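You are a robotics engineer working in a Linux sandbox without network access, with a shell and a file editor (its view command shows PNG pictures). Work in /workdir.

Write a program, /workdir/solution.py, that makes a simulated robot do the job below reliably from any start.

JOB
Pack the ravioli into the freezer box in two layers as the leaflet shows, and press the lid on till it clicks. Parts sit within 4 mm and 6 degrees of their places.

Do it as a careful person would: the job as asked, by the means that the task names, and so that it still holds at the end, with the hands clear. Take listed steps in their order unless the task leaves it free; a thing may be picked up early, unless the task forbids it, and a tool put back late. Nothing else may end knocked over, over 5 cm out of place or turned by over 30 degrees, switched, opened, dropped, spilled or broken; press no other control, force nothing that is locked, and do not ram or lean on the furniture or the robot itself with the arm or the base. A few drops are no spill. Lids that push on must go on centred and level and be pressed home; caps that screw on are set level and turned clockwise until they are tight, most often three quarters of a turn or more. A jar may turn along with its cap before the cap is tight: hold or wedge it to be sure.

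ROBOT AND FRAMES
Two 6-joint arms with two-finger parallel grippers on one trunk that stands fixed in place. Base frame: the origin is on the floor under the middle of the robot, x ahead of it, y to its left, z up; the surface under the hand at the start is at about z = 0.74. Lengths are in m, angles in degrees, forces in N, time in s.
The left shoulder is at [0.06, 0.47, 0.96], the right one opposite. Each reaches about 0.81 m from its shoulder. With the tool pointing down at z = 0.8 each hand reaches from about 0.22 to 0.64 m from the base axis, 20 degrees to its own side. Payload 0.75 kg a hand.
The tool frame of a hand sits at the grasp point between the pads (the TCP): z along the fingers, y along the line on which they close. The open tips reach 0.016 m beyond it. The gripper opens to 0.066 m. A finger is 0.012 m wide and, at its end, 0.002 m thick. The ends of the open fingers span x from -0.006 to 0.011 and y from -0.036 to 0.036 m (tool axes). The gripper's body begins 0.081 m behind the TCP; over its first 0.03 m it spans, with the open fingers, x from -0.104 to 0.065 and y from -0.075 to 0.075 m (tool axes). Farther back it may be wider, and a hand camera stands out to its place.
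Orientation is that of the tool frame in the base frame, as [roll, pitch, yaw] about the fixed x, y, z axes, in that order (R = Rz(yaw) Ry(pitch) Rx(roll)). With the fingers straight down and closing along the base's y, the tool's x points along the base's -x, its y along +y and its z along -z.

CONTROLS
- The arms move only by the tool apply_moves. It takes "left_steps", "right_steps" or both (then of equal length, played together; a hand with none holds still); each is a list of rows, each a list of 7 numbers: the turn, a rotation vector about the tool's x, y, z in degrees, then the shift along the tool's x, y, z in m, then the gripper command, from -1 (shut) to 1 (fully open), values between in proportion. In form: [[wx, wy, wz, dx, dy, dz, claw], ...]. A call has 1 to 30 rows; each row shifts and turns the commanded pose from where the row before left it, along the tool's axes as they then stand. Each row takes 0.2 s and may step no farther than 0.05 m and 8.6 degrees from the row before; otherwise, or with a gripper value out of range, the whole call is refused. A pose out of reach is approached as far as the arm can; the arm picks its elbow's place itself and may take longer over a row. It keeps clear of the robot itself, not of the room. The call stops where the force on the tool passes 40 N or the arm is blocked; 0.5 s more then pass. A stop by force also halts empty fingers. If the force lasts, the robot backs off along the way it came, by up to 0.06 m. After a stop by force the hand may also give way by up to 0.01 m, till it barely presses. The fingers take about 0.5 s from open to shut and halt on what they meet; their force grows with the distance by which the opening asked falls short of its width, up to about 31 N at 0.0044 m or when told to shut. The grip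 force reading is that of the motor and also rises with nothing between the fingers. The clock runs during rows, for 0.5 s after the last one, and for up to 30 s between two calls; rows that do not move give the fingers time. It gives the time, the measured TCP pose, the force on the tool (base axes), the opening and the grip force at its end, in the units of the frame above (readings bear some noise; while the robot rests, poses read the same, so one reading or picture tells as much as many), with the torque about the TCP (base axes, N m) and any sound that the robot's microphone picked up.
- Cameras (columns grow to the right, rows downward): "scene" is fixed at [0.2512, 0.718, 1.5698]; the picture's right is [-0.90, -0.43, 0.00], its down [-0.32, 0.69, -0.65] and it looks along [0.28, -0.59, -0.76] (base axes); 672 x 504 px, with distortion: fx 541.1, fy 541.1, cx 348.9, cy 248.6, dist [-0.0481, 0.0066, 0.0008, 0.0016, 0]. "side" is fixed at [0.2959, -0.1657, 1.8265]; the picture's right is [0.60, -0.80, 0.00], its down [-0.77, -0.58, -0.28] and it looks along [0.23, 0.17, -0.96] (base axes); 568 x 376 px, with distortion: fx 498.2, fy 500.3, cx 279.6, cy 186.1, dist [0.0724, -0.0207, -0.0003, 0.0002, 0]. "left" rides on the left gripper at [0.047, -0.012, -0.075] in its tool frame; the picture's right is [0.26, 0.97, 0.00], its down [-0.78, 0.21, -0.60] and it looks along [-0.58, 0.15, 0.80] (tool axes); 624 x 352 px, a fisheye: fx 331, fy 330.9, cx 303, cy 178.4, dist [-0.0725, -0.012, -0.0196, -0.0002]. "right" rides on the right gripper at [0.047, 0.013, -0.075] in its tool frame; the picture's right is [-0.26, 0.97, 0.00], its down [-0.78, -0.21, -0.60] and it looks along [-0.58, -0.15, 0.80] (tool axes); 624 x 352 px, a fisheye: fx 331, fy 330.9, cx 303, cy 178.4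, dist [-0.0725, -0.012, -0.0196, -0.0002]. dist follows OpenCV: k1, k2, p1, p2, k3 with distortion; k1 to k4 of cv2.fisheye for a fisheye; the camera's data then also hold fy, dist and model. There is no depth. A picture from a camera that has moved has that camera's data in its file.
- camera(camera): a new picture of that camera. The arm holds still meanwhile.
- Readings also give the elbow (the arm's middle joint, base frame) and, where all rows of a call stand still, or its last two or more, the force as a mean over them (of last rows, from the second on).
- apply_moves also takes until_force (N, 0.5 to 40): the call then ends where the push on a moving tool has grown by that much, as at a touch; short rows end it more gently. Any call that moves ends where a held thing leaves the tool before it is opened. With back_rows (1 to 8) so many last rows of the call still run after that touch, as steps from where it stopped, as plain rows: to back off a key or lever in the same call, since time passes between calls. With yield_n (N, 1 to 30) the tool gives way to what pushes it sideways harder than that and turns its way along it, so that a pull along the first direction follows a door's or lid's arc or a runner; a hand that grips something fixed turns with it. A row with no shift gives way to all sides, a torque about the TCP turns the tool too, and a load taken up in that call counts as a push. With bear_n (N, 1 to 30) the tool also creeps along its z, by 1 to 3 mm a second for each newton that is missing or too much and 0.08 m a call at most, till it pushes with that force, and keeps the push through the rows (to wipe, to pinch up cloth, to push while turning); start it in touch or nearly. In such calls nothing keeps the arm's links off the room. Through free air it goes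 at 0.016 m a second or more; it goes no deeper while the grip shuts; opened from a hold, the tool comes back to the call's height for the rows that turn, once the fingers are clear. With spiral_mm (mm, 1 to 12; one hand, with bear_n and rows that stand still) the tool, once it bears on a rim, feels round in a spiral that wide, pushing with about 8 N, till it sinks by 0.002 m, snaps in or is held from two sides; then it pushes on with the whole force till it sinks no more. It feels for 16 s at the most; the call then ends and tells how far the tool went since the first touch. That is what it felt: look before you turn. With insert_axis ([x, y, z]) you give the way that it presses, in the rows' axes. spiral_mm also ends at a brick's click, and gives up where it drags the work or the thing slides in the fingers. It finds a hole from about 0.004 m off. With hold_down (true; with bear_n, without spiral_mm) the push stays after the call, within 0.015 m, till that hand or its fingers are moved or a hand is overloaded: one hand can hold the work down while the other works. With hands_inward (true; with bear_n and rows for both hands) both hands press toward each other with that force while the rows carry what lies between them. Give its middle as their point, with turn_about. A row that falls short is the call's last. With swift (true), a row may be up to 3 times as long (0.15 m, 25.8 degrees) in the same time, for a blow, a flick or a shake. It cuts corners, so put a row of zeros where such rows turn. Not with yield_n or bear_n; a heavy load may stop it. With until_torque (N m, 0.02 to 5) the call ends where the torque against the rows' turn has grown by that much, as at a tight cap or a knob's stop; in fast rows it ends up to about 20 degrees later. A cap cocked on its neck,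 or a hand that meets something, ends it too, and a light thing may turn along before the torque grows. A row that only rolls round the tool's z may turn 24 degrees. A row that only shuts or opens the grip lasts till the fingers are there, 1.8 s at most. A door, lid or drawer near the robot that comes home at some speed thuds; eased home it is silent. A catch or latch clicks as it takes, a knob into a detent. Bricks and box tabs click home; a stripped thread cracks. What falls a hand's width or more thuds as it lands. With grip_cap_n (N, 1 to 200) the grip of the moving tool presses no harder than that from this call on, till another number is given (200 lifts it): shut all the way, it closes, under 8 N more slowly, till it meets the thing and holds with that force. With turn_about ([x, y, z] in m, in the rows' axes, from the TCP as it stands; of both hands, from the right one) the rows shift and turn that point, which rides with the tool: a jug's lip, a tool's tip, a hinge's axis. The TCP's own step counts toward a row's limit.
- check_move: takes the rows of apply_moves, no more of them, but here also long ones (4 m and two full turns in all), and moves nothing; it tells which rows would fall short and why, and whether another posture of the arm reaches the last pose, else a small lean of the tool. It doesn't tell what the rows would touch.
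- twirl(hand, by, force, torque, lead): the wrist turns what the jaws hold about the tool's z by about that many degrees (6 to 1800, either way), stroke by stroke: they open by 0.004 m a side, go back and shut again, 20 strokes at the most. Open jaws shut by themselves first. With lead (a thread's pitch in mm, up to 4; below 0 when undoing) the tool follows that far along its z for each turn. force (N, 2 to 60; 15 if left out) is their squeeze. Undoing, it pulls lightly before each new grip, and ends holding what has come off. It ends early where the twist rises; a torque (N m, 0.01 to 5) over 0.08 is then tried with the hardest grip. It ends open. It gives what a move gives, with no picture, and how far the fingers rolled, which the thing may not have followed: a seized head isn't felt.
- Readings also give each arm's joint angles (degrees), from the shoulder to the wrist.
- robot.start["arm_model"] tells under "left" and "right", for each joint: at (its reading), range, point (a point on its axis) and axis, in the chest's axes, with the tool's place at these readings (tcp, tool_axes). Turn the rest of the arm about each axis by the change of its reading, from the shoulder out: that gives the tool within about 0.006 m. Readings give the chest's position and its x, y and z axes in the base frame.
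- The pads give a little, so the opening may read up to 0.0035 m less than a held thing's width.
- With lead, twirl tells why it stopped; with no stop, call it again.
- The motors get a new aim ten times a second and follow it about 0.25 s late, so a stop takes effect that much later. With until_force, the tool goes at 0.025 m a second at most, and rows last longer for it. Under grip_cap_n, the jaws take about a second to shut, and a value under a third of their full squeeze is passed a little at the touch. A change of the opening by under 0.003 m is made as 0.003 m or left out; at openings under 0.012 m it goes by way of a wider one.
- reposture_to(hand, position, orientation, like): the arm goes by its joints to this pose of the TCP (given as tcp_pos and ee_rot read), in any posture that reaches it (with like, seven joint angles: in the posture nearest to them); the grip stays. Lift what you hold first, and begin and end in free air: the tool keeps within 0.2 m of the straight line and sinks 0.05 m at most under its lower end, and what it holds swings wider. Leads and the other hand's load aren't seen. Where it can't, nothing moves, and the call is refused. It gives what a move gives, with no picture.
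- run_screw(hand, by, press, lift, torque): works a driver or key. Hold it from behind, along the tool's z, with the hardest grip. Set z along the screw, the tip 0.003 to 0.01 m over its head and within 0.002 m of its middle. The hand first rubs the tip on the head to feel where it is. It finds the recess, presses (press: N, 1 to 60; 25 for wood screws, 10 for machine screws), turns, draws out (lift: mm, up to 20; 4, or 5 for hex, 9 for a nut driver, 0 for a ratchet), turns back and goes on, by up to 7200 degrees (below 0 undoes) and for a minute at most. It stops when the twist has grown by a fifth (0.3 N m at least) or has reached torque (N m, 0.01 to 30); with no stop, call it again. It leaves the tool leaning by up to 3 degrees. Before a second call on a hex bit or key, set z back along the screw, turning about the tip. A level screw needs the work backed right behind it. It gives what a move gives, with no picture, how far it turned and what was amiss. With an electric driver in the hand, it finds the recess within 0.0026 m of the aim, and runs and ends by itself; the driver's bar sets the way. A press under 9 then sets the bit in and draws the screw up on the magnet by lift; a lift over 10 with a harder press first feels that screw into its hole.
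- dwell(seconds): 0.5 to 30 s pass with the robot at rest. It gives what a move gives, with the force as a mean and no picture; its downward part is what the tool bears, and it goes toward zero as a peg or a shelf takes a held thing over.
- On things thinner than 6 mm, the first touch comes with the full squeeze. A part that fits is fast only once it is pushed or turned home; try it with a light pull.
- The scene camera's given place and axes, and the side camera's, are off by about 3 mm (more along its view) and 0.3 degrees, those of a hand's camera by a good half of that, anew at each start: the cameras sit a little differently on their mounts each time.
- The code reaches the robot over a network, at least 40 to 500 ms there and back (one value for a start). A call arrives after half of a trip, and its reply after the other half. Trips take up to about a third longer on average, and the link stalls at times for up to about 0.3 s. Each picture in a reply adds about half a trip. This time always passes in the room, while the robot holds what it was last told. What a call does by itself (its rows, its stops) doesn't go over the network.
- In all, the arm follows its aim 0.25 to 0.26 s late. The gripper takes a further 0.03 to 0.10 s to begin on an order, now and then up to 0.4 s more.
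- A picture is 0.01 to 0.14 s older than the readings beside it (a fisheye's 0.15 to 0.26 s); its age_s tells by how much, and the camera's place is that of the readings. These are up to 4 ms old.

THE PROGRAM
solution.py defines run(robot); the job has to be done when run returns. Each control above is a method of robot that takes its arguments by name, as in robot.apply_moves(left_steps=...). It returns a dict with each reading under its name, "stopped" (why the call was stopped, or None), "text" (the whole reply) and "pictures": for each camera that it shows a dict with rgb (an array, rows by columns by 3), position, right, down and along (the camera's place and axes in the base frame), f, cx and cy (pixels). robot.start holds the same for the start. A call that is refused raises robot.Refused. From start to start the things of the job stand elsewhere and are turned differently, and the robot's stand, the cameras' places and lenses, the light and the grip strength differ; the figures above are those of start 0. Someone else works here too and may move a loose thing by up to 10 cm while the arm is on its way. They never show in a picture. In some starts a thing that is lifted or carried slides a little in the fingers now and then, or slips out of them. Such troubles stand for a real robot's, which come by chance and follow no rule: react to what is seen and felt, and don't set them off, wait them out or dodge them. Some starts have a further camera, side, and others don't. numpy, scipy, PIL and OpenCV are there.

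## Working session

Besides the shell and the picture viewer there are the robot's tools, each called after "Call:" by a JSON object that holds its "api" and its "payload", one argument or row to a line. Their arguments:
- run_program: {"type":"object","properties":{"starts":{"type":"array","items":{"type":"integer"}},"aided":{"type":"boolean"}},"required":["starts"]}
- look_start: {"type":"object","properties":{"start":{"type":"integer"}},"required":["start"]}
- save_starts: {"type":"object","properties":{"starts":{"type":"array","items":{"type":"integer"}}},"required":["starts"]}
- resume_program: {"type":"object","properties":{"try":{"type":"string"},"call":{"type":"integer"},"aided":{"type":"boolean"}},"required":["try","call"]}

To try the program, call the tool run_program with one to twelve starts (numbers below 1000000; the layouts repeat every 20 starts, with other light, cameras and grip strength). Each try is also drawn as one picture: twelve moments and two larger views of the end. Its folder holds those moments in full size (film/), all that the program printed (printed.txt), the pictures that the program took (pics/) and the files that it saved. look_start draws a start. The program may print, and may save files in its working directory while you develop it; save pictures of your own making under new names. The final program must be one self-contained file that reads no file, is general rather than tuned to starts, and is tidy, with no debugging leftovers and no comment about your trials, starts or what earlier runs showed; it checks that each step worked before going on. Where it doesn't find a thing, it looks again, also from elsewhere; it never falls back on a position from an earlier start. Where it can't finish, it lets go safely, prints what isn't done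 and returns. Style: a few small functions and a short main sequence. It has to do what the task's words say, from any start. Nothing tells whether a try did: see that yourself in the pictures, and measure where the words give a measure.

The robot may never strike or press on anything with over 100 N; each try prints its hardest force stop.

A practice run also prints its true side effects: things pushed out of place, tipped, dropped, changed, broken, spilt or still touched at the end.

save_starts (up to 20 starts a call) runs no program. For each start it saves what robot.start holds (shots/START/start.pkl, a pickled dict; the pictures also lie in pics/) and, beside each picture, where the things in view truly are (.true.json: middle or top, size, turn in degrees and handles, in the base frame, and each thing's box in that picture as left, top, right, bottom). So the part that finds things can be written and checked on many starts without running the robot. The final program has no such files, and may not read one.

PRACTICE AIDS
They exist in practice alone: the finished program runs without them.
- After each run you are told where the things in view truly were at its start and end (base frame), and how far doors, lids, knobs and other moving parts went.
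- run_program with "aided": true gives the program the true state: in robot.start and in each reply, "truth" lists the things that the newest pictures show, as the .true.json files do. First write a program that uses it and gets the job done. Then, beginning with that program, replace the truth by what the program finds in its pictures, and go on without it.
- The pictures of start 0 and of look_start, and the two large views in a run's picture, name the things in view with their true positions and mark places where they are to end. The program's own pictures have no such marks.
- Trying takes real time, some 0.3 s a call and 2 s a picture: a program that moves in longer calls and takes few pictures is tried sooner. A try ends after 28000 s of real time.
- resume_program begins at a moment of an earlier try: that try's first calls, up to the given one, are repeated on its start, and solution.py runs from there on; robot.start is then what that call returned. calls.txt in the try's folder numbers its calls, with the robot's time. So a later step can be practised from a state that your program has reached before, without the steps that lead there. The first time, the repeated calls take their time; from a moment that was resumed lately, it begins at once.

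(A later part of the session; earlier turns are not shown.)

Call:
{"api": "run_program", "payload": {
  "starts": [3,4,7,8,9,11,13,14,15,16,17,18],
  "aided": true
}}

```text
start 3: the program ran to its end; ended at 112 s after 54 calls; force stops 0; side effects: none; picture: runs/016_start3/film.png
truly, at the start (base frame, m): freezer box middle [0.526, -0.173, 0.779], turned 63.0 degrees; long divider middle [0.35, -0.15, 0.763], turned -90.0 degrees; short divider middle [0.395, -0.072, 0.763], turned -90.0 degrees; short divider middle [0.395, -0.228, 0.763], turned -90.0 degrees; box shelf middle [0.397, -0.41, 0.765], turned -88.0 degrees; orange raviolo middle [0.364, 0.3, 0.757], turned 172.0 degrees; orange raviolo middle [0.303, -0.03, 0.757], turned 105.0 degrees; orange raviolo middle [0.527, 0.274, 0.761], turned -10.0 degrees; orange raviolo middle [0.559, 0.018, 0.761], turned 84.0 degrees; orange raviolo middle [0.445, 0.304, 0.756], turned -118.0 degrees; orange raviolo middle [0.66, 0.214, 0.749], turned -173.0 degrees; green raviolo middle [0.319, 0.188, 0.761], turned 17.0 degrees; pink raviolo middle [0.446, 0.019, 0.761], turned -26.0 degrees; green raviolo middle [0.616, 0.086, 0.761], turned -109.0 degrees; green raviolo middle [0.348, 0.057, 0.761], turned -13.0 degrees; pink raviolo middle [0.447, 0.184, 0.761], turned -178.0 degrees
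truly, at the end (base frame, m): freezer box middle [0.542, -0.442, 0.779], turned 90.0 degrees; long divider middle [0.35, -0.15, 0.763], turned -90.0 degrees; short divider middle [0.395, -0.072, 0.763], turned -90.0 degrees; short divider middle [0.395, -0.228, 0.763], turned -90.0 degrees; box shelf middle [0.397, -0.41, 0.765], turned -88.0 degrees; orange raviolo middle [0.364, 0.3, 0.757], turned 171.0 degrees; orange raviolo middle [0.303, -0.03, 0.757], turned 105.0 degrees; orange raviolo middle [0.527, 0.274, 0.761], turned -10.0 degrees; orange raviolo middle [0.559, 0.018, 0.761], turned 84.0 degrees; orange raviolo middle [0.445, 0.305, 0.756], turned -118.0 degrees; orange raviolo middle [0.66, 0.214, 0.749], turned -173.0 degrees; green raviolo middle [0.319, 0.188, 0.761], turned 17.0 degrees; pink raviolo middle [0.446, 0.019, 0.761], turned -26.0 degrees; green raviolo middle [0.616, 0.086, 0.761], turned -109.0 degrees; green raviolo middle [0.348, 0.057, 0.761], turned -13.0 degrees; pink raviolo middle [0.447, 0.184, 0.761], turned -178.0 degrees
[42] spoil 60 0.8
[48]    !! call 48 stopped: stopped in row 2 (right hand): the force on the tool changed by as much as was asked; the commanded pose now lies on the row's lin
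[48] rest 1.2
[49] 18 1.0
[50]    !! call 50 heard: snap
[50] 22 -0.4
[54] END clock 112.3

start 4: the program ran to its end; ended at 105 s after 56 calls; force stops 0; side effects: none; picture: runs/016_start4/film.png
truly, at the start (base frame, m): freezer box middle [0.525, -0.05, 0.779], turned -90.0 degrees; long divider middle [0.35, -0.05, 0.763], turned -90.0 degrees; short divider middle [0.395, 0.028, 0.763], turned -90.0 degrees; short divider middle [0.395, -0.128, 0.763], turned -90.0 degrees; box shelf middle [0.355, -0.302, 0.765], turned -96.0 degrees; orange raviolo middle [0.366, 0.396, 0.758], turned -66.0 degrees; orange raviolo middle [0.352, 0.224, 0.761], turned -7.0 degrees; orange raviolo middle [0.536, 0.384, 0.761], turned 26.0 degrees; orange raviolo middle [0.6, 0.12, 0.761], turned -29.0 degrees; orange raviolo middle [0.369, 0.292, 0.761], turned 82.0 degrees; orange raviolo middle [0.627, 0.355, 0.761], turned 79.0 degrees; green raviolo middle [0.513, 0.267, 0.761], turned -178.0 degrees; pink raviolo middle [0.382, 0.149, 0.761], turned 136.0 degrees; green raviolo middle [0.6, 0.198, 0.761], turned -51.0 degrees; green raviolo middle [0.483, 0.105, 0.761], turned 59.0 degrees; pink raviolo middle [0.442, 0.264, 0.761], turned 60.0 degrees
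truly, at the end (base frame, m): freezer box middle [0.552, -0.337, 0.779], turned -88.0 degrees; long divider middle [0.35, -0.05, 0.763], turned -90.0 degrees; short divider middle [0.395, 0.028, 0.763], turned -90.0 degrees; short divider middle [0.395, -0.128, 0.763], turned -90.0 degrees; box shelf middle [0.355, -0.302, 0.765], turned -96.0 degrees; orange raviolo middle [0.366, 0.397, 0.758], turned -66.0 degrees; orange raviolo middle [0.352, 0.224, 0.761], turned -7.0 degrees; orange raviolo middle [0.536, 0.384, 0.761], turned 26.0 degrees; orange raviolo middle [0.6, 0.12, 0.761], turned -29.0 degrees; orange raviolo middle [0.369, 0.292, 0.761], turned 82.0 degrees; orange raviolo middle [0.627, 0.355, 0.761], turned 79.0 degrees; green raviolo middle [0.513, 0.267, 0.761], turned -178.0 degrees; pink raviolo middle [0.382, 0.149, 0.761], turned 136.0 degrees; green raviolo middle [0.6, 0.198, 0.761], turned -51.0 degrees; green raviolo middle [0.483, 0.105, 0.761], turned 59.0 degrees; pink raviolo middle [0.442, 0.264, 0.761], turned 60.0 degrees
[44] spoil 59 0.8
[50]    !! call 50 stopped: stopped in row 2 (right hand): the force on the tool changed by as much as was asked; the commanded pose now lies on the row's lin
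[50] rest 2.3
[51] 18 0.5
[52]    !! call 52 heard: snap
[52] 22 -0.4
[56] END clock 105.0

start 7: the program ran to its end; ended at 116 s after 53 calls; force stops 0; side effects: none; picture: runs/016_start7/film.png
truly, at the start (base frame, m): freezer box middle [0.47, -0.093, 0.779], turned -90.0 degrees; long divider middle [0.295, -0.095, 0.763], turned -90.0 degrees; short divider middle [0.34, -0.016, 0.763], turned -90.0 degrees; short divider middle [0.341, -0.172, 0.763], turned -90.0 degrees; box shelf middle [0.344, -0.354, 0.765], turned -88.0 degrees; orange raviolo middle [0.412, 0.226, 0.761], turned 102.0 degrees; orange raviolo middle [0.39, 0.151, 0.761], turned -50.0 degrees; orange raviolo middle [0.621, 0.297, 0.749], turned -77.0 degrees; orange raviolo middle [0.56, 0.068, 0.761], turned 75.0 degrees; orange raviolo middle [0.317, 0.311, 0.761], turned 6.0 degrees; orange raviolo middle [0.642, 0.188, 0.749], turned -74.0 degrees; green raviolo middle [0.466, 0.151, 0.761], turned -9.0 degrees; pink raviolo middle [0.39, 0.074, 0.761], turned -26.0 degrees; green raviolo middle [0.543, 0.155, 0.761], turned -50.0 degrees; green raviolo middle [0.467, 0.078, 0.761], turned -17.0 degrees; pink raviolo middle [0.34, 0.23, 0.761], turned -117.0 degrees
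truly, at the end (base frame, m): freezer box middle [0.509, -0.384, 0.779], turned -89.0 degrees; long divider middle [0.295, -0.095, 0.763], turned -90.0 degrees; short divider middle [0.34, -0.016, 0.763], turned -90.0 degrees; short divider middle [0.341, -0.172, 0.763], turned -90.0 degrees; box shelf middle [0.344, -0.354, 0.765], turned -88.0 degrees; orange raviolo middle [0.412, 0.226, 0.761], turned 102.0 degrees; orange raviolo middle [0.39, 0.151, 0.761], turned -50.0 degrees; orange raviolo middle [0.621, 0.297, 0.749], turned -77.0 degrees; orange raviolo middle [0.56, 0.068, 0.761], turned 75.0 degrees; orange raviolo middle [0.317, 0.311, 0.761], turned 6.0 degrees; orange raviolo middle [0.642, 0.188, 0.749], turned -74.0 degrees; green raviolo middle [0.466, 0.151, 0.761], turned -9.0 degrees; pink raviolo middle [0.39, 0.074, 0.761], turned -26.0 degrees; green raviolo middle [0.543, 0.155, 0.761], turned -50.0 degrees; green raviolo middle [0.467, 0.078, 0.761], turned -17.0 degrees; pink raviolo middle [0.34, 0.23, 0.761], turned -117.0 degrees
[42] spoil 48 0.8
[48]    !! call 48 stopped: stopped in row 3 (right hand): the force on the tool changed by as much as was asked; the commanded pose now lies on the row's lin
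[48] rest 2.1
[49]    !! call 49 heard: snap
[49] 18 0.2
[53] END clock 115.4

start 8: the program ran to its end; ended at 102 s after 54 calls; force stops 0; side effects: none; picture: runs/016_start8/film.png
truly, at the start (base frame, m): freezer box middle [0.475, -0.081, 0.779], turned 22.0 degrees; long divider middle [0.3, -0.05, 0.763], turned -90.0 degrees; short divider middle [0.345, 0.028, 0.763], turned -90.0 degrees; short divider middle [0.345, -0.128, 0.763], turned -90.0 degrees; box shelf middle [0.347, -0.31, 0.765], turned -88.0 degrees; orange raviolo middle [0.4, 0.215, 0.761], turned -53.0 degrees; orange raviolo middle [0.303, 0.198, 0.761], turned -108.0 degrees; orange raviolo middle [0.49, 0.447, 0.749], turned 1.0 degrees; orange raviolo middle [0.301, 0.124, 0.761], turned 100.0 degrees; orange raviolo middle [0.28, 0.273, 0.761], turned -166.0 degrees; orange raviolo middle [0.513, 0.317, 0.761], turned -132.0 degrees; green raviolo middle [0.473, 0.195, 0.761], turned -9.0 degrees; pink raviolo middle [0.396, 0.119, 0.761], turned -26.0 degrees; green raviolo middle [0.615, 0.204, 0.749], turned 18.0 degrees; green raviolo middle [0.473, 0.121, 0.761], turned -17.0 degrees; pink raviolo middle [0.39, 0.385, 0.761], turned 59.0 degrees
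truly, at the end (base frame, m): freezer box middle [0.502, -0.34, 0.779], turned 89.0 degrees; long divider middle [0.3, -0.05, 0.763], turned -90.0 degrees; short divider middle [0.345, 0.028, 0.763], turned -90.0 degrees; short divider middle [0.345, -0.128, 0.763], turned -90.0 degrees; box shelf middle [0.347, -0.31, 0.765], turned -88.0 degrees; orange raviolo middle [0.4, 0.215, 0.761], turned -53.0 degrees; orange raviolo middle [0.303, 0.198, 0.761], turned -108.0 degrees; orange raviolo middle [0.49, 0.447, 0.749], turned 1.0 degrees; orange raviolo middle [0.301, 0.124, 0.761], turned 100.0 degrees; orange raviolo middle [0.28, 0.273, 0.761], turned -166.0 degrees; orange raviolo middle [0.513, 0.317, 0.761], turned -132.0 degrees; green raviolo middle [0.473, 0.195, 0.761], turned -9.0 degrees; pink raviolo middle [0.396, 0.119, 0.761], turned -26.0 degrees; green raviolo middle [0.615, 0.204, 0.749], turned 18.0 degrees; green raviolo middle [0.473, 0.121, 0.761], turned -17.0 degrees; pink raviolo middle [0.39, 0.385, 0.761], turned 59.0 degrees
[43] spoil 101 -0.8
[49]    !! call 49 stopped: stopped in row 2 (right hand): the force on the tool changed by as much as was asked; the commanded pose now lies on the row's lin
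[49] rest 2.4
[50]    !! call 50 heard: snap
[50] 18 -0.2
[54] END clock 101.9

start 9: the program ran to its end; ended at 102 s after 53 calls; force stops 0; side effects: none; picture: runs/016_start9/film.png
truly, at the start (base frame, m): freezer box middle [0.525, 0.0, 0.779], turned -90.0 degrees; long divider middle [0.35, 0.0, 0.763], turned -90.0 degrees; short divider middle [0.395, 0.078, 0.763], turned -90.0 degrees; short divider middle [0.395, -0.078, 0.763], turned -90.0 degrees; box shelf middle [0.397, -0.26, 0.765], turned -88.0 degrees; orange raviolo middle [0.451, 0.395, 0.761], turned 85.0 degrees; orange raviolo middle [0.306, 0.146, 0.757], turned -97.0 degrees; orange raviolo middle [0.585, 0.473, 0.749], turned -13.0 degrees; orange raviolo middle [0.599, 0.145, 0.761], turned 9.0 degrees; orange raviolo middle [0.435, 0.26, 0.761], turned 143.0 degrees; orange raviolo middle [0.681, 0.263, 0.749], turned 152.0 degrees; green raviolo middle [0.356, 0.219, 0.761], turned 149.0 degrees; pink raviolo middle [0.446, 0.169, 0.761], turned -26.0 degrees; green raviolo middle [0.6, 0.248, 0.761], turned -51.0 degrees; green raviolo middle [0.523, 0.171, 0.761], turned -17.0 degrees; pink raviolo middle [0.341, 0.357, 0.761], turned -117.0 degrees
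truly, at the end (base frame, m): freezer box middle [0.555, -0.293, 0.779], turned -92.0 degrees; long divider middle [0.35, 0.0, 0.763], turned -90.0 degrees; short divider middle [0.395, 0.078, 0.763], turned -90.0 degrees; short divider middle [0.395, -0.078, 0.763], turned -90.0 degrees; box shelf middle [0.397, -0.26, 0.765], turned -88.0 degrees; orange raviolo middle [0.451, 0.395, 0.761], turned 85.0 degrees; orange raviolo middle [0.306, 0.146, 0.757], turned -97.0 degrees; orange raviolo middle [0.585, 0.473, 0.749], turned -13.0 degrees; orange raviolo middle [0.599, 0.145, 0.761], turned 9.0 degrees; orange raviolo middle [0.435, 0.26, 0.761], turned 143.0 degrees; orange raviolo middle [0.681, 0.263, 0.749], turned 152.0 degrees; green raviolo middle [0.356, 0.219, 0.761], turned 150.0 degrees; pink raviolo middle [0.446, 0.169, 0.761], turned -26.0 degrees; green raviolo middle [0.6, 0.248, 0.761], turned -51.0 degrees; green raviolo middle [0.523, 0.171, 0.761], turned -17.0 degrees; pink raviolo middle [0.341, 0.357, 0.761], turned -117.0 degrees
[41] spoil 26 -0.8
[47]    !! call 47 stopped: stopped in row 2 (right hand): the force on the tool changed by as much as was asked; the commanded pose now lies on the row's lin
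[47] rest 4.5
[48] 18 1.0
[49]    !! call 49 heard: snap
[49] 22 -0.4
[53] END clock 101.9

start 11: the program ran to its end; ended at 167 s after 86 calls; force stops 0; side effects: none; picture: runs/016_start11/film.png
truly, at the start (base frame, m): freezer box middle [0.485, -0.028, 0.779], turned 178.0 degrees; long divider middle [0.3, -0.05, 0.763], turned -90.0 degrees; short divider middle [0.345, 0.028, 0.763], turned -90.0 degrees; short divider middle [0.345, -0.128, 0.763], turned -90.0 degrees; box shelf middle [0.347, -0.31, 0.765], turned -88.0 degrees; orange raviolo middle [0.271, 0.297, 0.761], turned 91.0 degrees; orange raviolo middle [0.467, 0.271, 0.761], turned 119.0 degrees; orange raviolo middle [0.479, 0.425, 0.749], turned -76.0 degrees; orange raviolo middle [0.55, 0.12, 0.761], turned -29.0 degrees; orange raviolo middle [0.318, 0.213, 0.761], turned -83.0 degrees; orange raviolo middle [0.63, 0.269, 0.749], turned 109.0 degrees; green raviolo middle [0.461, 0.164, 0.761], turned 86.0 degrees; pink raviolo middle [0.292, 0.113, 0.761], turned -4.0 degrees; green raviolo middle [0.55, 0.198, 0.761], turned -51.0 degrees; green raviolo middle [0.388, 0.158, 0.761], turned 12.0 degrees; pink raviolo middle [0.355, 0.379, 0.761], turned 163.0 degrees
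truly, at the end (base frame, m): freezer box middle [0.503, -0.326, 0.779], turned 90.0 degrees; long divider middle [0.3, -0.05, 0.763], turned -90.0 degrees; short divider middle [0.345, 0.028, 0.763], turned -90.0 degrees; short divider middle [0.345, -0.128, 0.763], turned -90.0 degrees; box shelf middle [0.347, -0.31, 0.765], turned -88.0 degrees; orange raviolo middle [0.271, 0.297, 0.761], turned 91.0 degrees; orange raviolo middle [0.467, 0.271, 0.761], turned 119.0 degrees; orange raviolo middle [0.479, 0.425, 0.749], turned -76.0 degrees; orange raviolo middle [0.55, 0.121, 0.761], turned -29.0 degrees; orange raviolo middle [0.318, 0.213, 0.761], turned -83.0 degrees; orange raviolo middle [0.63, 0.269, 0.749], turned 109.0 degrees; green raviolo middle [0.461, 0.164, 0.761], turned 87.0 degrees; pink raviolo middle [0.292, 0.113, 0.761], turned -4.0 degrees; green raviolo middle [0.55, 0.198, 0.761], turned -51.0 degrees; green raviolo middle [0.388, 0.158, 0.761], turned 13.0 degrees; pink raviolo middle [0.355, 0.379, 0.761], turned 163.0 degrees
[24]    !! call 24 stopped: stopped in row 6 (right hand): the held thing left the tool; the commanded pose is now the measured one
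[24] TROUBLE the box slipped out of the fingers
[59] spoil 248 -0.8
[65]    !! call 65 stopped: stopped in row 3 (right hand): the force on the tool changed by as much as was asked; the commanded pose now lies on the row's lin
[65] rest 4.5
[66] 18 2.9
[67] 22 2.6
[68] 26 2.3
[69] 30 1.3
[70] TROUBLE the lid did not click
[75] spoil 84 -0.8
[81]    !! call 81 stopped: stopped in row 2 (right hand): the force on the tool changed by as much as was asked; the commanded pose now lies on the row's lin
[81] rest 0.9
[82]    !! call 82 heard: snap
[82] 18 -0.7
[86] END clock 166.3

start 13: the program ran to its end; ended at 107 s after 56 calls; force stops 0; side effects: none; picture: runs/016_start13/film.png
truly, at the start (base frame, m): freezer box middle [0.475, -0.1, 0.779], turned -90.0 degrees; long divider middle [0.3, -0.1, 0.763], turned -90.0 degrees; short divider middle [0.345, -0.022, 0.763], turned -90.0 degrees; short divider middle [0.345, -0.178, 0.763], turned -90.0 degrees; box shelf middle [0.347, -0.36, 0.765], turned -88.0 degrees; orange raviolo middle [0.269, 0.206, 0.761], turned 49.0 degrees; orange raviolo middle [0.298, 0.128, 0.761], turned -56.0 degrees; orange raviolo middle [0.531, 0.37, 0.749], turned -10.0 degrees; orange raviolo middle [0.55, 0.048, 0.761], turned 28.0 degrees; orange raviolo middle [0.307, 0.292, 0.761], turned -129.0 degrees; orange raviolo middle [0.648, 0.194, 0.749], turned 110.0 degrees; green raviolo middle [0.449, 0.199, 0.761], turned 15.0 degrees; pink raviolo middle [0.445, 0.074, 0.761], turned -75.0 degrees; green raviolo middle [0.528, 0.125, 0.761], turned 95.0 degrees; green raviolo middle [0.271, 0.044, 0.761], turned 41.0 degrees; pink raviolo middle [0.392, 0.274, 0.761], turned 48.0 degrees
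truly, at the end (base frame, m): freezer box middle [0.514, -0.394, 0.779], turned -91.0 degrees; long divider middle [0.3, -0.1, 0.763], turned -90.0 degrees; short divider middle [0.345, -0.022, 0.763], turned -90.0 degrees; short divider middle [0.345, -0.178, 0.763], turned -90.0 degrees; box shelf middle [0.347, -0.36, 0.765], turned -88.0 degrees; orange raviolo middle [0.269, 0.206, 0.761], turned 49.0 degrees; orange raviolo middle [0.298, 0.128, 0.761], turned -56.0 degrees; orange raviolo middle [0.531, 0.37, 0.749], turned -10.0 degrees; orange raviolo middle [0.55, 0.048, 0.761], turned 28.0 degrees; orange raviolo middle [0.307, 0.292, 0.761], turned -129.0 degrees; orange raviolo middle [0.648, 0.194, 0.749], turned 110.0 degrees; green raviolo middle [0.449, 0.199, 0.761], turned 15.0 degrees; pink raviolo middle [0.445, 0.074, 0.761], turned -75.0 degrees; green raviolo middle [0.528, 0.125, 0.761], turned 95.0 degrees; green raviolo middle [0.271, 0.044, 0.761], turned 42.0 degrees; pink raviolo middle [0.392, 0.274, 0.761], turned 48.0 degrees
[43] spoil 352 -0.8
[50]    !! call 50 stopped: stopped in row 2 (right hand): the force on the tool changed by as much as was asked; the commanded pose now lies on the row's lin
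[50] rest 3.0
[51] 18 0.9
[52]    !! call 52 heard: snap
[52] 22 -0.1
[56] END clock 107.3

start 14: the program ran to its end; ended at 123 s after 57 calls; force stops 0; side effects: none; picture: runs/016_start14/film.png
truly, at the start (base frame, m): freezer box middle [0.475, -0.1, 0.779], turned -90.0 degrees; long divider middle [0.3, -0.1, 0.763], turned -90.0 degrees; short divider middle [0.345, -0.022, 0.763], turned -90.0 degrees; short divider middle [0.345, -0.178, 0.763], turned -90.0 degrees; box shelf middle [0.347, -0.36, 0.765], turned -88.0 degrees; orange raviolo middle [0.292, 0.297, 0.761], turned 22.0 degrees; orange raviolo middle [0.39, 0.329, 0.761], turned -45.0 degrees; orange raviolo middle [0.54, 0.398, 0.749], turned 50.0 degrees; orange raviolo middle [0.55, 0.07, 0.761], turned -29.0 degrees; orange raviolo middle [0.472, 0.239, 0.761], turned 122.0 degrees; orange raviolo middle [0.649, 0.22, 0.749], turned -74.0 degrees; green raviolo middle [0.419, 0.156, 0.761], turned 58.0 degrees; pink raviolo middle [0.415, 0.05, 0.761], turned -9.0 degrees; green raviolo middle [0.55, 0.148, 0.761], turned -51.0 degrees; green raviolo middle [0.303, 0.086, 0.761], turned -54.0 degrees; pink raviolo middle [0.281, 0.181, 0.761], turned -50.0 degrees
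truly, at the end (base frame, m): freezer box middle [0.505, -0.398, 0.779], turned -90.0 degrees; long divider middle [0.3, -0.1, 0.763], turned -90.0 degrees; short divider middle [0.345, -0.022, 0.763], turned -90.0 degrees; short divider middle [0.345, -0.178, 0.763], turned -90.0 degrees; box shelf middle [0.347, -0.36, 0.765], turned -88.0 degrees; orange raviolo middle [0.292, 0.297, 0.761], turned 22.0 degrees; orange raviolo middle [0.39, 0.329, 0.761], turned -45.0 degrees; orange raviolo middle [0.54, 0.398, 0.749], turned 50.0 degrees; orange raviolo middle [0.55, 0.07, 0.761], turned -29.0 degrees; orange raviolo middle [0.472, 0.239, 0.761], turned 122.0 degrees; orange raviolo middle [0.649, 0.22, 0.749], turned -74.0 degrees; green raviolo middle [0.419, 0.156, 0.761], turned 58.0 degrees; pink raviolo middle [0.415, 0.05, 0.761], turned -9.0 degrees; green raviolo middle [0.55, 0.148, 0.761], turned -51.0 degrees; green raviolo middle [0.303, 0.086, 0.761], turned -54.0 degrees; pink raviolo middle [0.281, 0.181, 0.761], turned -50.0 degrees
[44] spoil 212 0.8
[51]    !! call 51 stopped: stopped in row 2 (right hand): the force on the tool changed by as much as was asked; the commanded pose now lies on the row's lin
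[51] rest 2.2
[52] 18 1.5
[53]    !! call 53 heard: snap
[53] 22 0.6
[57] END clock 122.5

start 15: the program ran to its end; ended at 108 s after 56 calls; force stops 0; side effects: none; picture: runs/016_start15/film.png
truly, at the start (base frame, m): freezer box middle [0.54, 0.003, 0.779], turned -179.0 degrees; long divider middle [0.35, -0.05, 0.763], turned -90.0 degrees; short divider middle [0.395, 0.028, 0.763], turned -90.0 degrees; short divider middle [0.395, -0.128, 0.763], turned -90.0 degrees; box shelf middle [0.397, -0.31, 0.765], turned -88.0 degrees; orange raviolo middle [0.338, 0.196, 0.761], turned 110.0 degrees; orange raviolo middle [0.327, 0.3, 0.761], turned 31.0 degrees; orange raviolo middle [0.525, 0.372, 0.761], turned 49.0 degrees; orange raviolo middle [0.6, 0.12, 0.761], turned -29.0 degrees; orange raviolo middle [0.524, 0.274, 0.761], turned -66.0 degrees; orange raviolo middle [0.658, 0.274, 0.755], turned -104.0 degrees; green raviolo middle [0.523, 0.195, 0.761], turned -9.0 degrees; pink raviolo middle [0.446, 0.119, 0.761], turned -26.0 degrees; green raviolo middle [0.6, 0.198, 0.761], turned -51.0 degrees; green raviolo middle [0.523, 0.121, 0.761], turned -17.0 degrees; pink raviolo middle [0.433, 0.341, 0.761], turned 23.0 degrees
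truly, at the end (base frame, m): freezer box middle [0.542, -0.345, 0.779], turned 91.0 degrees; long divider middle [0.35, -0.05, 0.763], turned -90.0 degrees; short divider middle [0.395, 0.028, 0.763], turned -90.0 degrees; short divider middle [0.395, -0.128, 0.763], turned -90.0 degrees; box shelf middle [0.397, -0.31, 0.765], turned -88.0 degrees; orange raviolo middle [0.338, 0.196, 0.761], turned 110.0 degrees; orange raviolo middle [0.327, 0.3, 0.761], turned 31.0 degrees; orange raviolo middle [0.525, 0.372, 0.761], turned 49.0 degrees; orange raviolo middle [0.6, 0.12, 0.761], turned -29.0 degrees; orange raviolo middle [0.524, 0.274, 0.761], turned -66.0 degrees; orange raviolo middle [0.658, 0.274, 0.754], turned -104.0 degrees; green raviolo middle [0.523, 0.195, 0.761], turned -9.0 degrees; pink raviolo middle [0.446, 0.119, 0.761], turned -26.0 degrees; green raviolo middle [0.6, 0.198, 0.761], turned -51.0 degrees; green raviolo middle [0.523, 0.121, 0.761], turned -17.0 degrees; pink raviolo middle [0.433, 0.341, 0.761], turned 23.0 degrees
[43] spoil 172 0.8
[50]    !! call 50 stopped: stopped in row 2 (right hand): the force on the tool changed by as much as was asked; the commanded pose now lies on the row's lin
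[50] rest 1.6
[51] 18 1.0
[52]    !! call 52 heard: snap
[52] 22 -0.3
[56] END clock 107.7

start 16: the program ran to its end; ended at 104 s after 58 calls; force stops 0; side effects: none; picture: runs/016_start16/film.png
truly, at the start (base frame, m): freezer box middle [0.48, -0.03, 0.779], turned -105.0 degrees; long divider middle [0.3, 0.0, 0.763], turned -90.0 degrees; short divider middle [0.345, 0.078, 0.763], turned -90.0 degrees; short divider middle [0.345, -0.078, 0.763], turned -90.0 degrees; box shelf middle [0.347, -0.26, 0.765], turned -88.0 degrees; orange raviolo middle [0.428, 0.431, 0.761], turned 75.0 degrees; orange raviolo middle [0.296, 0.244, 0.761], turned 169.0 degrees; orange raviolo middle [0.544, 0.486, 0.749], turned 100.0 degrees; orange raviolo middle [0.55, 0.17, 0.761], turned -29.0 degrees; orange raviolo middle [0.474, 0.324, 0.761], turned -66.0 degrees; orange raviolo middle [0.548, 0.32, 0.761], turned -29.0 degrees; green raviolo middle [0.286, 0.314, 0.761], turned -110.0 degrees; pink raviolo middle [0.396, 0.169, 0.761], turned -26.0 degrees; green raviolo middle [0.55, 0.248, 0.761], turned -51.0 degrees; green raviolo middle [0.473, 0.171, 0.761], turned -17.0 degrees; pink raviolo middle [0.326, 0.408, 0.761], turned 125.0 degrees
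truly, at the end (base frame, m): freezer box middle [0.5, -0.308, 0.779], turned -90.0 degrees; long divider middle [0.3, 0.0, 0.763], turned -90.0 degrees; short divider middle [0.345, 0.078, 0.763], turned -90.0 degrees; short divider middle [0.345, -0.078, 0.763], turned -90.0 degrees; box shelf middle [0.347, -0.26, 0.765], turned -88.0 degrees; orange raviolo middle [0.428, 0.431, 0.761], turned 75.0 degrees; orange raviolo middle [0.296, 0.244, 0.761], turned 169.0 degrees; orange raviolo middle [0.544, 0.486, 0.749], turned 100.0 degrees; orange raviolo middle [0.55, 0.17, 0.761], turned -29.0 degrees; orange raviolo middle [0.474, 0.324, 0.761], turned -66.0 degrees; orange raviolo middle [0.548, 0.32, 0.761], turned -29.0 degrees; green raviolo middle [0.286, 0.314, 0.761], turned -110.0 degrees; pink raviolo middle [0.396, 0.169, 0.761], turned -26.0 degrees; green raviolo middle [0.55, 0.248, 0.761], turned -51.0 degrees; green raviolo middle [0.473, 0.171, 0.761], turned -17.0 degrees; pink raviolo middle [0.326, 0.408, 0.761], turned 125.0 degrees
[47] spoil 109 -0.8
[53]    !! call 53 stopped: stopped in row 2 (right hand): the force on the tool changed by as much as was asked; the commanded pose now lies on the row's lin
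[53] rest 2.4
[54]    !! call 54 heard: snap
[54] 18 0.5
[58] END clock 104.2

start 17: the program ran to its end; ended at 115 s after 56 calls; force stops 0; side effects: none; picture: runs/016_start17/film.png
truly, at the start (base frame, m): freezer box middle [0.472, -0.031, 0.779], turned 6.0 degrees; long divider middle [0.3, -0.05, 0.763], turned -90.0 degrees; short divider middle [0.345, 0.028, 0.763], turned -90.0 degrees; short divider middle [0.345, -0.128, 0.763], turned -90.0 degrees; box shelf middle [0.347, -0.31, 0.765], turned -88.0 degrees; orange raviolo middle [0.373, 0.355, 0.761], turned 80.0 degrees; orange raviolo middle [0.352, 0.232, 0.761], turned -67.0 degrees; orange raviolo middle [0.481, 0.381, 0.761], turned -170.0 degrees; orange raviolo middle [0.55, 0.12, 0.761], turned -29.0 degrees; orange raviolo middle [0.434, 0.283, 0.761], turned -154.0 degrees; orange raviolo middle [0.634, 0.399, 0.749], turned 31.0 degrees; green raviolo middle [0.473, 0.195, 0.761], turned -9.0 degrees; pink raviolo middle [0.287, 0.132, 0.761], turned -21.0 degrees; green raviolo middle [0.646, 0.205, 0.749], turned -143.0 degrees; green raviolo middle [0.473, 0.121, 0.761], turned -17.0 degrees; pink raviolo middle [0.279, 0.24, 0.761], turned -66.0 degrees
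truly, at the end (base frame, m): freezer box middle [0.501, -0.352, 0.779], turned 91.0 degrees; long divider middle [0.3, -0.05, 0.763], turned -90.0 degrees; short divider middle [0.345, 0.028, 0.763], turned -90.0 degrees; short divider middle [0.345, -0.128, 0.763], turned -90.0 degrees; box shelf middle [0.347, -0.31, 0.765], turned -88.0 degrees; orange raviolo middle [0.373, 0.355, 0.761], turned 80.0 degrees; orange raviolo middle [0.352, 0.232, 0.761], turned -67.0 degrees; orange raviolo middle [0.481, 0.381, 0.761], turned -170.0 degrees; orange raviolo middle [0.55, 0.12, 0.761], turned -29.0 degrees; orange raviolo middle [0.434, 0.283, 0.761], turned -154.0 degrees; orange raviolo middle [0.634, 0.399, 0.749], turned 31.0 degrees; green raviolo middle [0.473, 0.195, 0.761], turned -9.0 degrees; pink raviolo middle [0.287, 0.132, 0.761], turned -21.0 degrees; green raviolo middle [0.646, 0.205, 0.749], turned -143.0 degrees; green raviolo middle [0.473, 0.121, 0.761], turned -17.0 degrees; pink raviolo middle [0.279, 0.24, 0.761], turned -66.0 degrees
[45] spoil 137 0.8
[51]    !! call 51 stopped: stopped in row 2 (right hand): the force on the tool changed by as much as was asked; the commanded pose now lies on the row's lin
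[51] rest 2.4
[52]    !! call 52 heard: snap
[52] 18 -0.1
[56] END clock 115.2

start 18: the program ran to its end; ended at 111 s after 58 calls; force stops 0; side effects: none; picture: runs/016_start18/film.png
truly, at the start (base frame, m): freezer box middle [0.503, 0.071, 0.779], turned -98.0 degrees; long divider middle [0.35, 0.05, 0.763], turned -90.0 degrees; short divider middle [0.395, 0.128, 0.763], turned -90.0 degrees; short divider middle [0.395, -0.028, 0.763], turned -90.0 degrees; box shelf middle [0.397, -0.21, 0.765], turned -88.0 degrees; orange raviolo middle [0.35, 0.443, 0.761], turned 90.0 degrees; orange raviolo middle [0.484, 0.499, 0.757], turned 106.0 degrees; orange raviolo middle [0.594, 0.542, 0.749], turned 7.0 degrees; orange raviolo middle [0.566, 0.228, 0.761], turned -178.0 degrees; orange raviolo middle [0.301, 0.314, 0.756], turned 78.0 degrees; orange raviolo middle [0.673, 0.506, 0.749], turned -163.0 degrees; green raviolo middle [0.521, 0.314, 0.761], turned 112.0 degrees; pink raviolo middle [0.494, 0.22, 0.761], turned -166.0 degrees; green raviolo middle [0.62, 0.309, 0.761], turned 126.0 degrees; green raviolo middle [0.346, 0.201, 0.761], turned -1.0 degrees; pink raviolo middle [0.418, 0.478, 0.761], turned -5.0 degrees
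truly, at the end (base frame, m): freezer box middle [0.567, -0.251, 0.779], turned -91.0 degrees; long divider middle [0.35, 0.05, 0.763], turned -90.0 degrees; short divider middle [0.395, 0.128, 0.763], turned -90.0 degrees; short divider middle [0.395, -0.028, 0.763], turned -90.0 degrees; box shelf middle [0.397, -0.21, 0.765], turned -88.0 degrees; orange raviolo middle [0.35, 0.443, 0.761], turned 90.0 degrees; orange raviolo middle [0.484, 0.499, 0.757], turned 106.0 degrees; orange raviolo middle [0.594, 0.542, 0.749], turned 7.0 degrees; orange raviolo middle [0.566, 0.228, 0.761], turned -178.0 degrees; orange raviolo middle [0.301, 0.314, 0.756], turned 79.0 degrees; orange raviolo middle [0.673, 0.506, 0.749], turned -163.0 degrees; green raviolo middle [0.521, 0.314, 0.761], turned 112.0 degrees; pink raviolo middle [0.494, 0.22, 0.761], turned -166.0 degrees; green raviolo middle [0.62, 0.309, 0.761], turned 126.0 degrees; green raviolo middle [0.346, 0.201, 0.761], turned 0.0 degrees; pink raviolo middle [0.418, 0.478, 0.761], turned -4.0 degrees
[46] spoil 177 0.8
[53]    !! call 53 stopped: stopped in row 2 (right hand): the force on the tool changed by as much as was asked; the commanded pose now lies on the row's lin
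[53] rest 1.9
[54]    !! call 54 heard: snap
[54] 18 0.1
[58] END clock 111.2
```

```bash
cd /workdir; sed -n 28,52p runs/016_start11*/dev.txt | cut -c1-220; sed -n 20,27p runs/016_start11*/calls.txt | cut -c1-250; grep -h "spot#.* box" runs/016_start*/dev.txt | awk '{print}' | grep -v "TRUEx" | tail -0; for s in 3 4 7 8 9 13 14 15 16 17 18; do grep "spot#.* box" runs/016_start$s/dev.txt | tail -1 | cut -c1-200; done
```

```text
      mv#26 r to [396.8 -36.7 854.9] hd 85.3 lean -0.1 roll 0.3 off [-0.4 -0.4 -8.2] r[-0.5  0.4 -0.1] F[0.9, -0.7, -2.0] st 0.37
   grip#27 right 0.0660 {} -> w 0.0661 F 0.1 at [396.7 -36.8 847.8] hd 85.2 lean -0.6 roll 0.5
      mv#28 r to [441.3 -95.  905. ] hd 44.5 lean -0.0 roll 0.0 off [-0.5  0.7 -1.9] r[-0.3  0.1  0.5] F[1.0, 1.1, -2.1] st 0.33
   spot#29 box  [488.6 -33.9 752. ] t[0. 0.] y178.3 [0.8, 0.8, 0.8, 0.61, 0.52, 0.81, 0.48, 0.41, 0.35, 0.2] inn[-5.7 13.6 -0. ] TRUE [483 -28 779] y178 t0 E[ 0.4  0.1 -0.1 -3.7 -0.1  3.6]
      mv#30 r to [438.5 -84.9 905. ] hd 45.5 lean -0.0 roll 0.0 off [ 0.4 -0.5  2.9] r[ 0.2  0.1 -0.2] F[-5.3, -4.8, -1.6] st 0.44
   spot#31 box  [488.7 -33.7 752. ] t[0. 0.] y178.3 [0.8, 0.8, 0.8, 0.51, 0.64, 0.8, 0.34, 0.41, 0.36, 0.22] inn[ 0.1  0.2 -0.1] TRUE [483 -28 779] y178 t0 E[ 0.4  0.1 -0.1 -3.7 -0.1  3.6]
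      mv#32 r to [393.7 -31.  841. ] hd 88.3 lean -0.0 roll 0.0 off [ 1.  -1.6 -2.6] r[-0.4 -0.2  0.3] F[-0.6, -0.8, 1.3] st 0.35
   spot#33 box  [488.6 -33.5 752. ] t[0. 0.] y178.2 [0.69, 0.69, 0.68, 0.41, 0.69, 0.17, 0.47, 0.26, 0.21, 0.37] inn[0.2 0.5 0.2] TRUE [483 -28 779] y178 t0 E[ 0.4  0.  -0.  -3.7 -0.2  3.8]
      mv#34 r to [393.7 -30.5 804. ] hd 88.2 lean -0.0 roll 0.0 off [0.1 0.8 1.7] r[-0.1  0.2 -0.1] F[0.6, 0.3, 1.1] st 0.24
   spot#35 box  [488.7 -33.6 752. ] t[-0.  0.] y178.3 [0.73] inn[-0.  -0.2 -0. ] TRUE [483 -28 779] y178 t0 E[ 0.4  0.  -0.  -3.7 -0.1  3.8]
      mv#36 r to [393.7 -30.7 786. ] hd 88.3 lean -0.0 roll 0.0 off [ 1.5 -0.3  0.9] r[0.2 0.  0.1] F[-0.1, 0.1, 1.5] st 0.20
      mv#37 r to [393.7 -30.7 786. ] hd 88.3 lean -0.0 roll 0.0 off [-0.2 -2.7 -1.2] r[-0.6  0.2 -0.6] F[-1.8, -2.4, 0.6] st 0.20
      mv#38 r to [393.7 -30.7 786. ] hd 88.3 lean -0.0 roll 0.0 off [ 0.2  0.7 -2.6] r[ 0.4 -0.1 -0.2] F[0.4, 0.7, -0.8] st 0.20
      mv#39 r to [393.7 -30.7 786. ] hd 88.3 lean -0.0 roll 0.0 off [1. 1. 2.] r[ 0.  -0.1  0. ] F[1.6, 2.3, -1.1] st 0.20
   grip#40 right 0.0000 {'grip_cap_n': 31} -> w 0.0023 F 32.7 at [395.4 -29.5 790.7] hd 88.5 lean -0.1 roll -0.2
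      mv#41 r to [ 496.6 -248.   830.6] hd -0.0 lean -0.1 roll -0.0 off [-4.8  1.7 -7.3] r[1.  0.8 0.1] F[5.2, 2.4, -2.8] st 0.00
      mv#42 r to [ 496.6 -248.   790.6] hd -0.0 lean -0.1 roll -0.0 off [ 0.7 -0.1  3.1] r[0.  0.  0.1] F[0.2, -0.2, 0.4] st 0.00
   grip#43 right 0.0223 {} -> w 0.0223 F 0.2 at [ 497.5 -249.7  792.4] hd 0.0 lean -0.1 roll -0.4
      mv#44 r to [ 497.5 -249.7  852.4] hd 0.0 lean -0.1 roll -0.4 off [0.9 1.  2.5] r[ 0.3 -0.5  0. ] F[-0.1, 1.1, -1.4] st 0.00
   grip#45 right 0.0660 {} -> w 0.0658 F 0.0 at [ 498.6 -248.8  856.1] hd 0.0 lean 0.4 roll -0.1
      mv#46 r to [ 427.7 -363.   905. ] hd 16.2 lean -0.0 roll 0.0 off [-2.1  1.1 -0.2] r[ 0.4  0.  -0.3] F[4.2, 1.2, -0.6] st 0.00
   spot#47 box  [ 495.8 -341.5  751.8] t[ 0. -0.] y90.0 [0.72, 0.72, 0.72, 0.51, 0.32, 0.36, 0.24, 0.2, 0.52, 0.16] inn[-0.9  1.6 -0.6] TRUE [ 493 -335  779] y90 t0 E[ 0.4  0.1 -0.2 -3.7 -0.1  3.8]
== box call 47 clock 81.5
      mv#48 r to [ 329.5 -569.5  885.8] hd -20.3 lean -0.0 roll 0.0 off [2.6 0.1 0.8] r[ 0.5 -0.6  0.4] F[3.5, -0.9, -0.4] st 0.00
   spot#49 lid  [ 389.1 -594.5  740. ] t[ 0.3 -0.1] y-0.5 [0.91] inn[-4.4 -1.6 -0. ]  E[ 0.4  0.1 -0.2 -3.7 -0.1  3.8]
20 39.1 s camera
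21 40.6 s apply_moves
22 41.5 s apply_moves
23 43.2 s apply_moves
24 45.5 s apply_moves
25 46.7 s apply_moves
26 48.2 s apply_moves
27 49.7 s apply_moves
   spot#42 box  [ 546.5 -450.4  751.7] t[ 0. -0.] y89.4 [0.55, 0.55, 0.54, 0.53, 0.45, 0.48, 0.38, 0.33, 0.29, 0.41] inn[-0.  -0.6 -1.4] TRUE [ 538 -449  779] y89 t0 E[ 0.   0.1 -0.3 -0.9 -1.9 -2. ]
   spot#44 box  [ 547.9 -344.5  751.7] t[ 0. -0.] y91.0 [0.6, 0.61, 0.61, 0.51, 0.4, 0.56, 0.27, 0.25, 0.39, 0.23] inn[ 5.  -1.8  1.8] TRUE [ 545 -345  779] y-89 t0 E[ 0.8  0.1 -0.2 -2.6 -0.6 -0.7]
   spot#42 box  [ 503.  -392.8  751.7] t[-0. -0.] y90.6 [0.53, 0.52, 0.52, 0.52, 0.46, 0.31, 0.38, 0.31, 0.31, 0.25] inn[ 1.5 -0.8 -0.7] TRUE [ 504 -391  779] y-89 t0 E[-0.1 -0.1 -0.  -0.5  0.9 -3. ]
   spot#43 box  [ 497.8 -338.8  751.8] t[-0. -0.] y91.0 [0.57, 0.57, 0.57, 0.44, 0.44, 0.5, 0.32, 0.34, 0.3, 0.32] inn[ 3.8 -2.2  0.6] TRUE [ 498 -345  779] y90 t0 E[-0.  -0.2  0.   1.3  0.1 -4.3]
   spot#41 box  [ 544.4 -296.3  751.8] t[-0. -0.] y90.0 [0.49, 0.5, 0.49, 0.46, 0.47, 0.46, 0.13, 0.31, 0.37, 0.35] inn[ 2.1 -0.8  1. ] TRUE [ 546 -302  779] y-91 t0 E[ 0.2 -0.1 -0.2  0.8  0.2 -2.8]
   spot#43 box  [ 498.7 -401.8  751.7] t[-0. -0.] y89.8 [0.49, 0.48, 0.48, 0.39, 0.46, 0.37, 0.37, 0.28, 0.29, 0.32] inn[ 1.3 -0.9 -1.3] TRUE [ 505 -400  779] y-90 t0 E[-0.1 -0.  -0.1  0.1  2.5  1.5]
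   spot#44 box  [ 499.2 -399.6  751.9] t[ 0. -0.] y90.1 [0.46, 0.45, 0.47, 0.46, 0.38, 0.39, 0.39, 0.32, 0.3, 0.33] inn[ 2.5 -1.3  0.5] TRUE [ 496 -401  779] y-90 t0 E[ 0.6 -0.1 -0.1 -1.2 -0.3  0.6]
   spot#43 box  [ 542.  -348.5  751.7] t[-0.  0.] y-89.9 [0.52, 0.51, 0.5, 0.52, 0.5, 0.42, 0.2, 0.37, 0.3, 0.31] inn[ 3.2 -0.9 -0.6] TRUE [ 538 -348  779] y90 t0 E[ 0.4 -0.1 -0.1 -1.4 -0.9 -3. ]
   spot#47 box  [ 491.1 -297.8  751.7] t[ 0. -0.] y91.6 [0.51, 0.52, 0.52, 0.48, 0.44, 0.29, 0.24, 0.43, 0.45, 0.33] inn[ 4.2 -1.3  0.3] TRUE [ 495 -313  779] y-91 t0 E[ 1.1 -0.  -0.4  1.9  0.4  2.8]
   spot#45 box  [ 502.5 -347.3  751.7] t[-0. -0.] y90.9 [0.45, 0.44, 0.43, 0.41, 0.45, 0.4, 0.4, 0.35, 0.35, 0.21] inn[ 3.7 -1.3 -0.1] TRUE [ 498 -354  779] y90 t0 E[-0.1 -0.1 -0.1  2.3 -1.4 -2.5]
   spot#46 box  [ 548.3 -252.6  751.7] t[-0. -0.] y89.4 [0.55, 0.55, 0.55, 0.55, 0.46, 0.39, 0.35, 0.34, 0.36, 0.19] inn[-2.  -0.7 -3.5] TRUE [ 557 -259  779] y-91 t0 E[-0.4 -0.2 -0.1  2.8  2.4  3.3]
```

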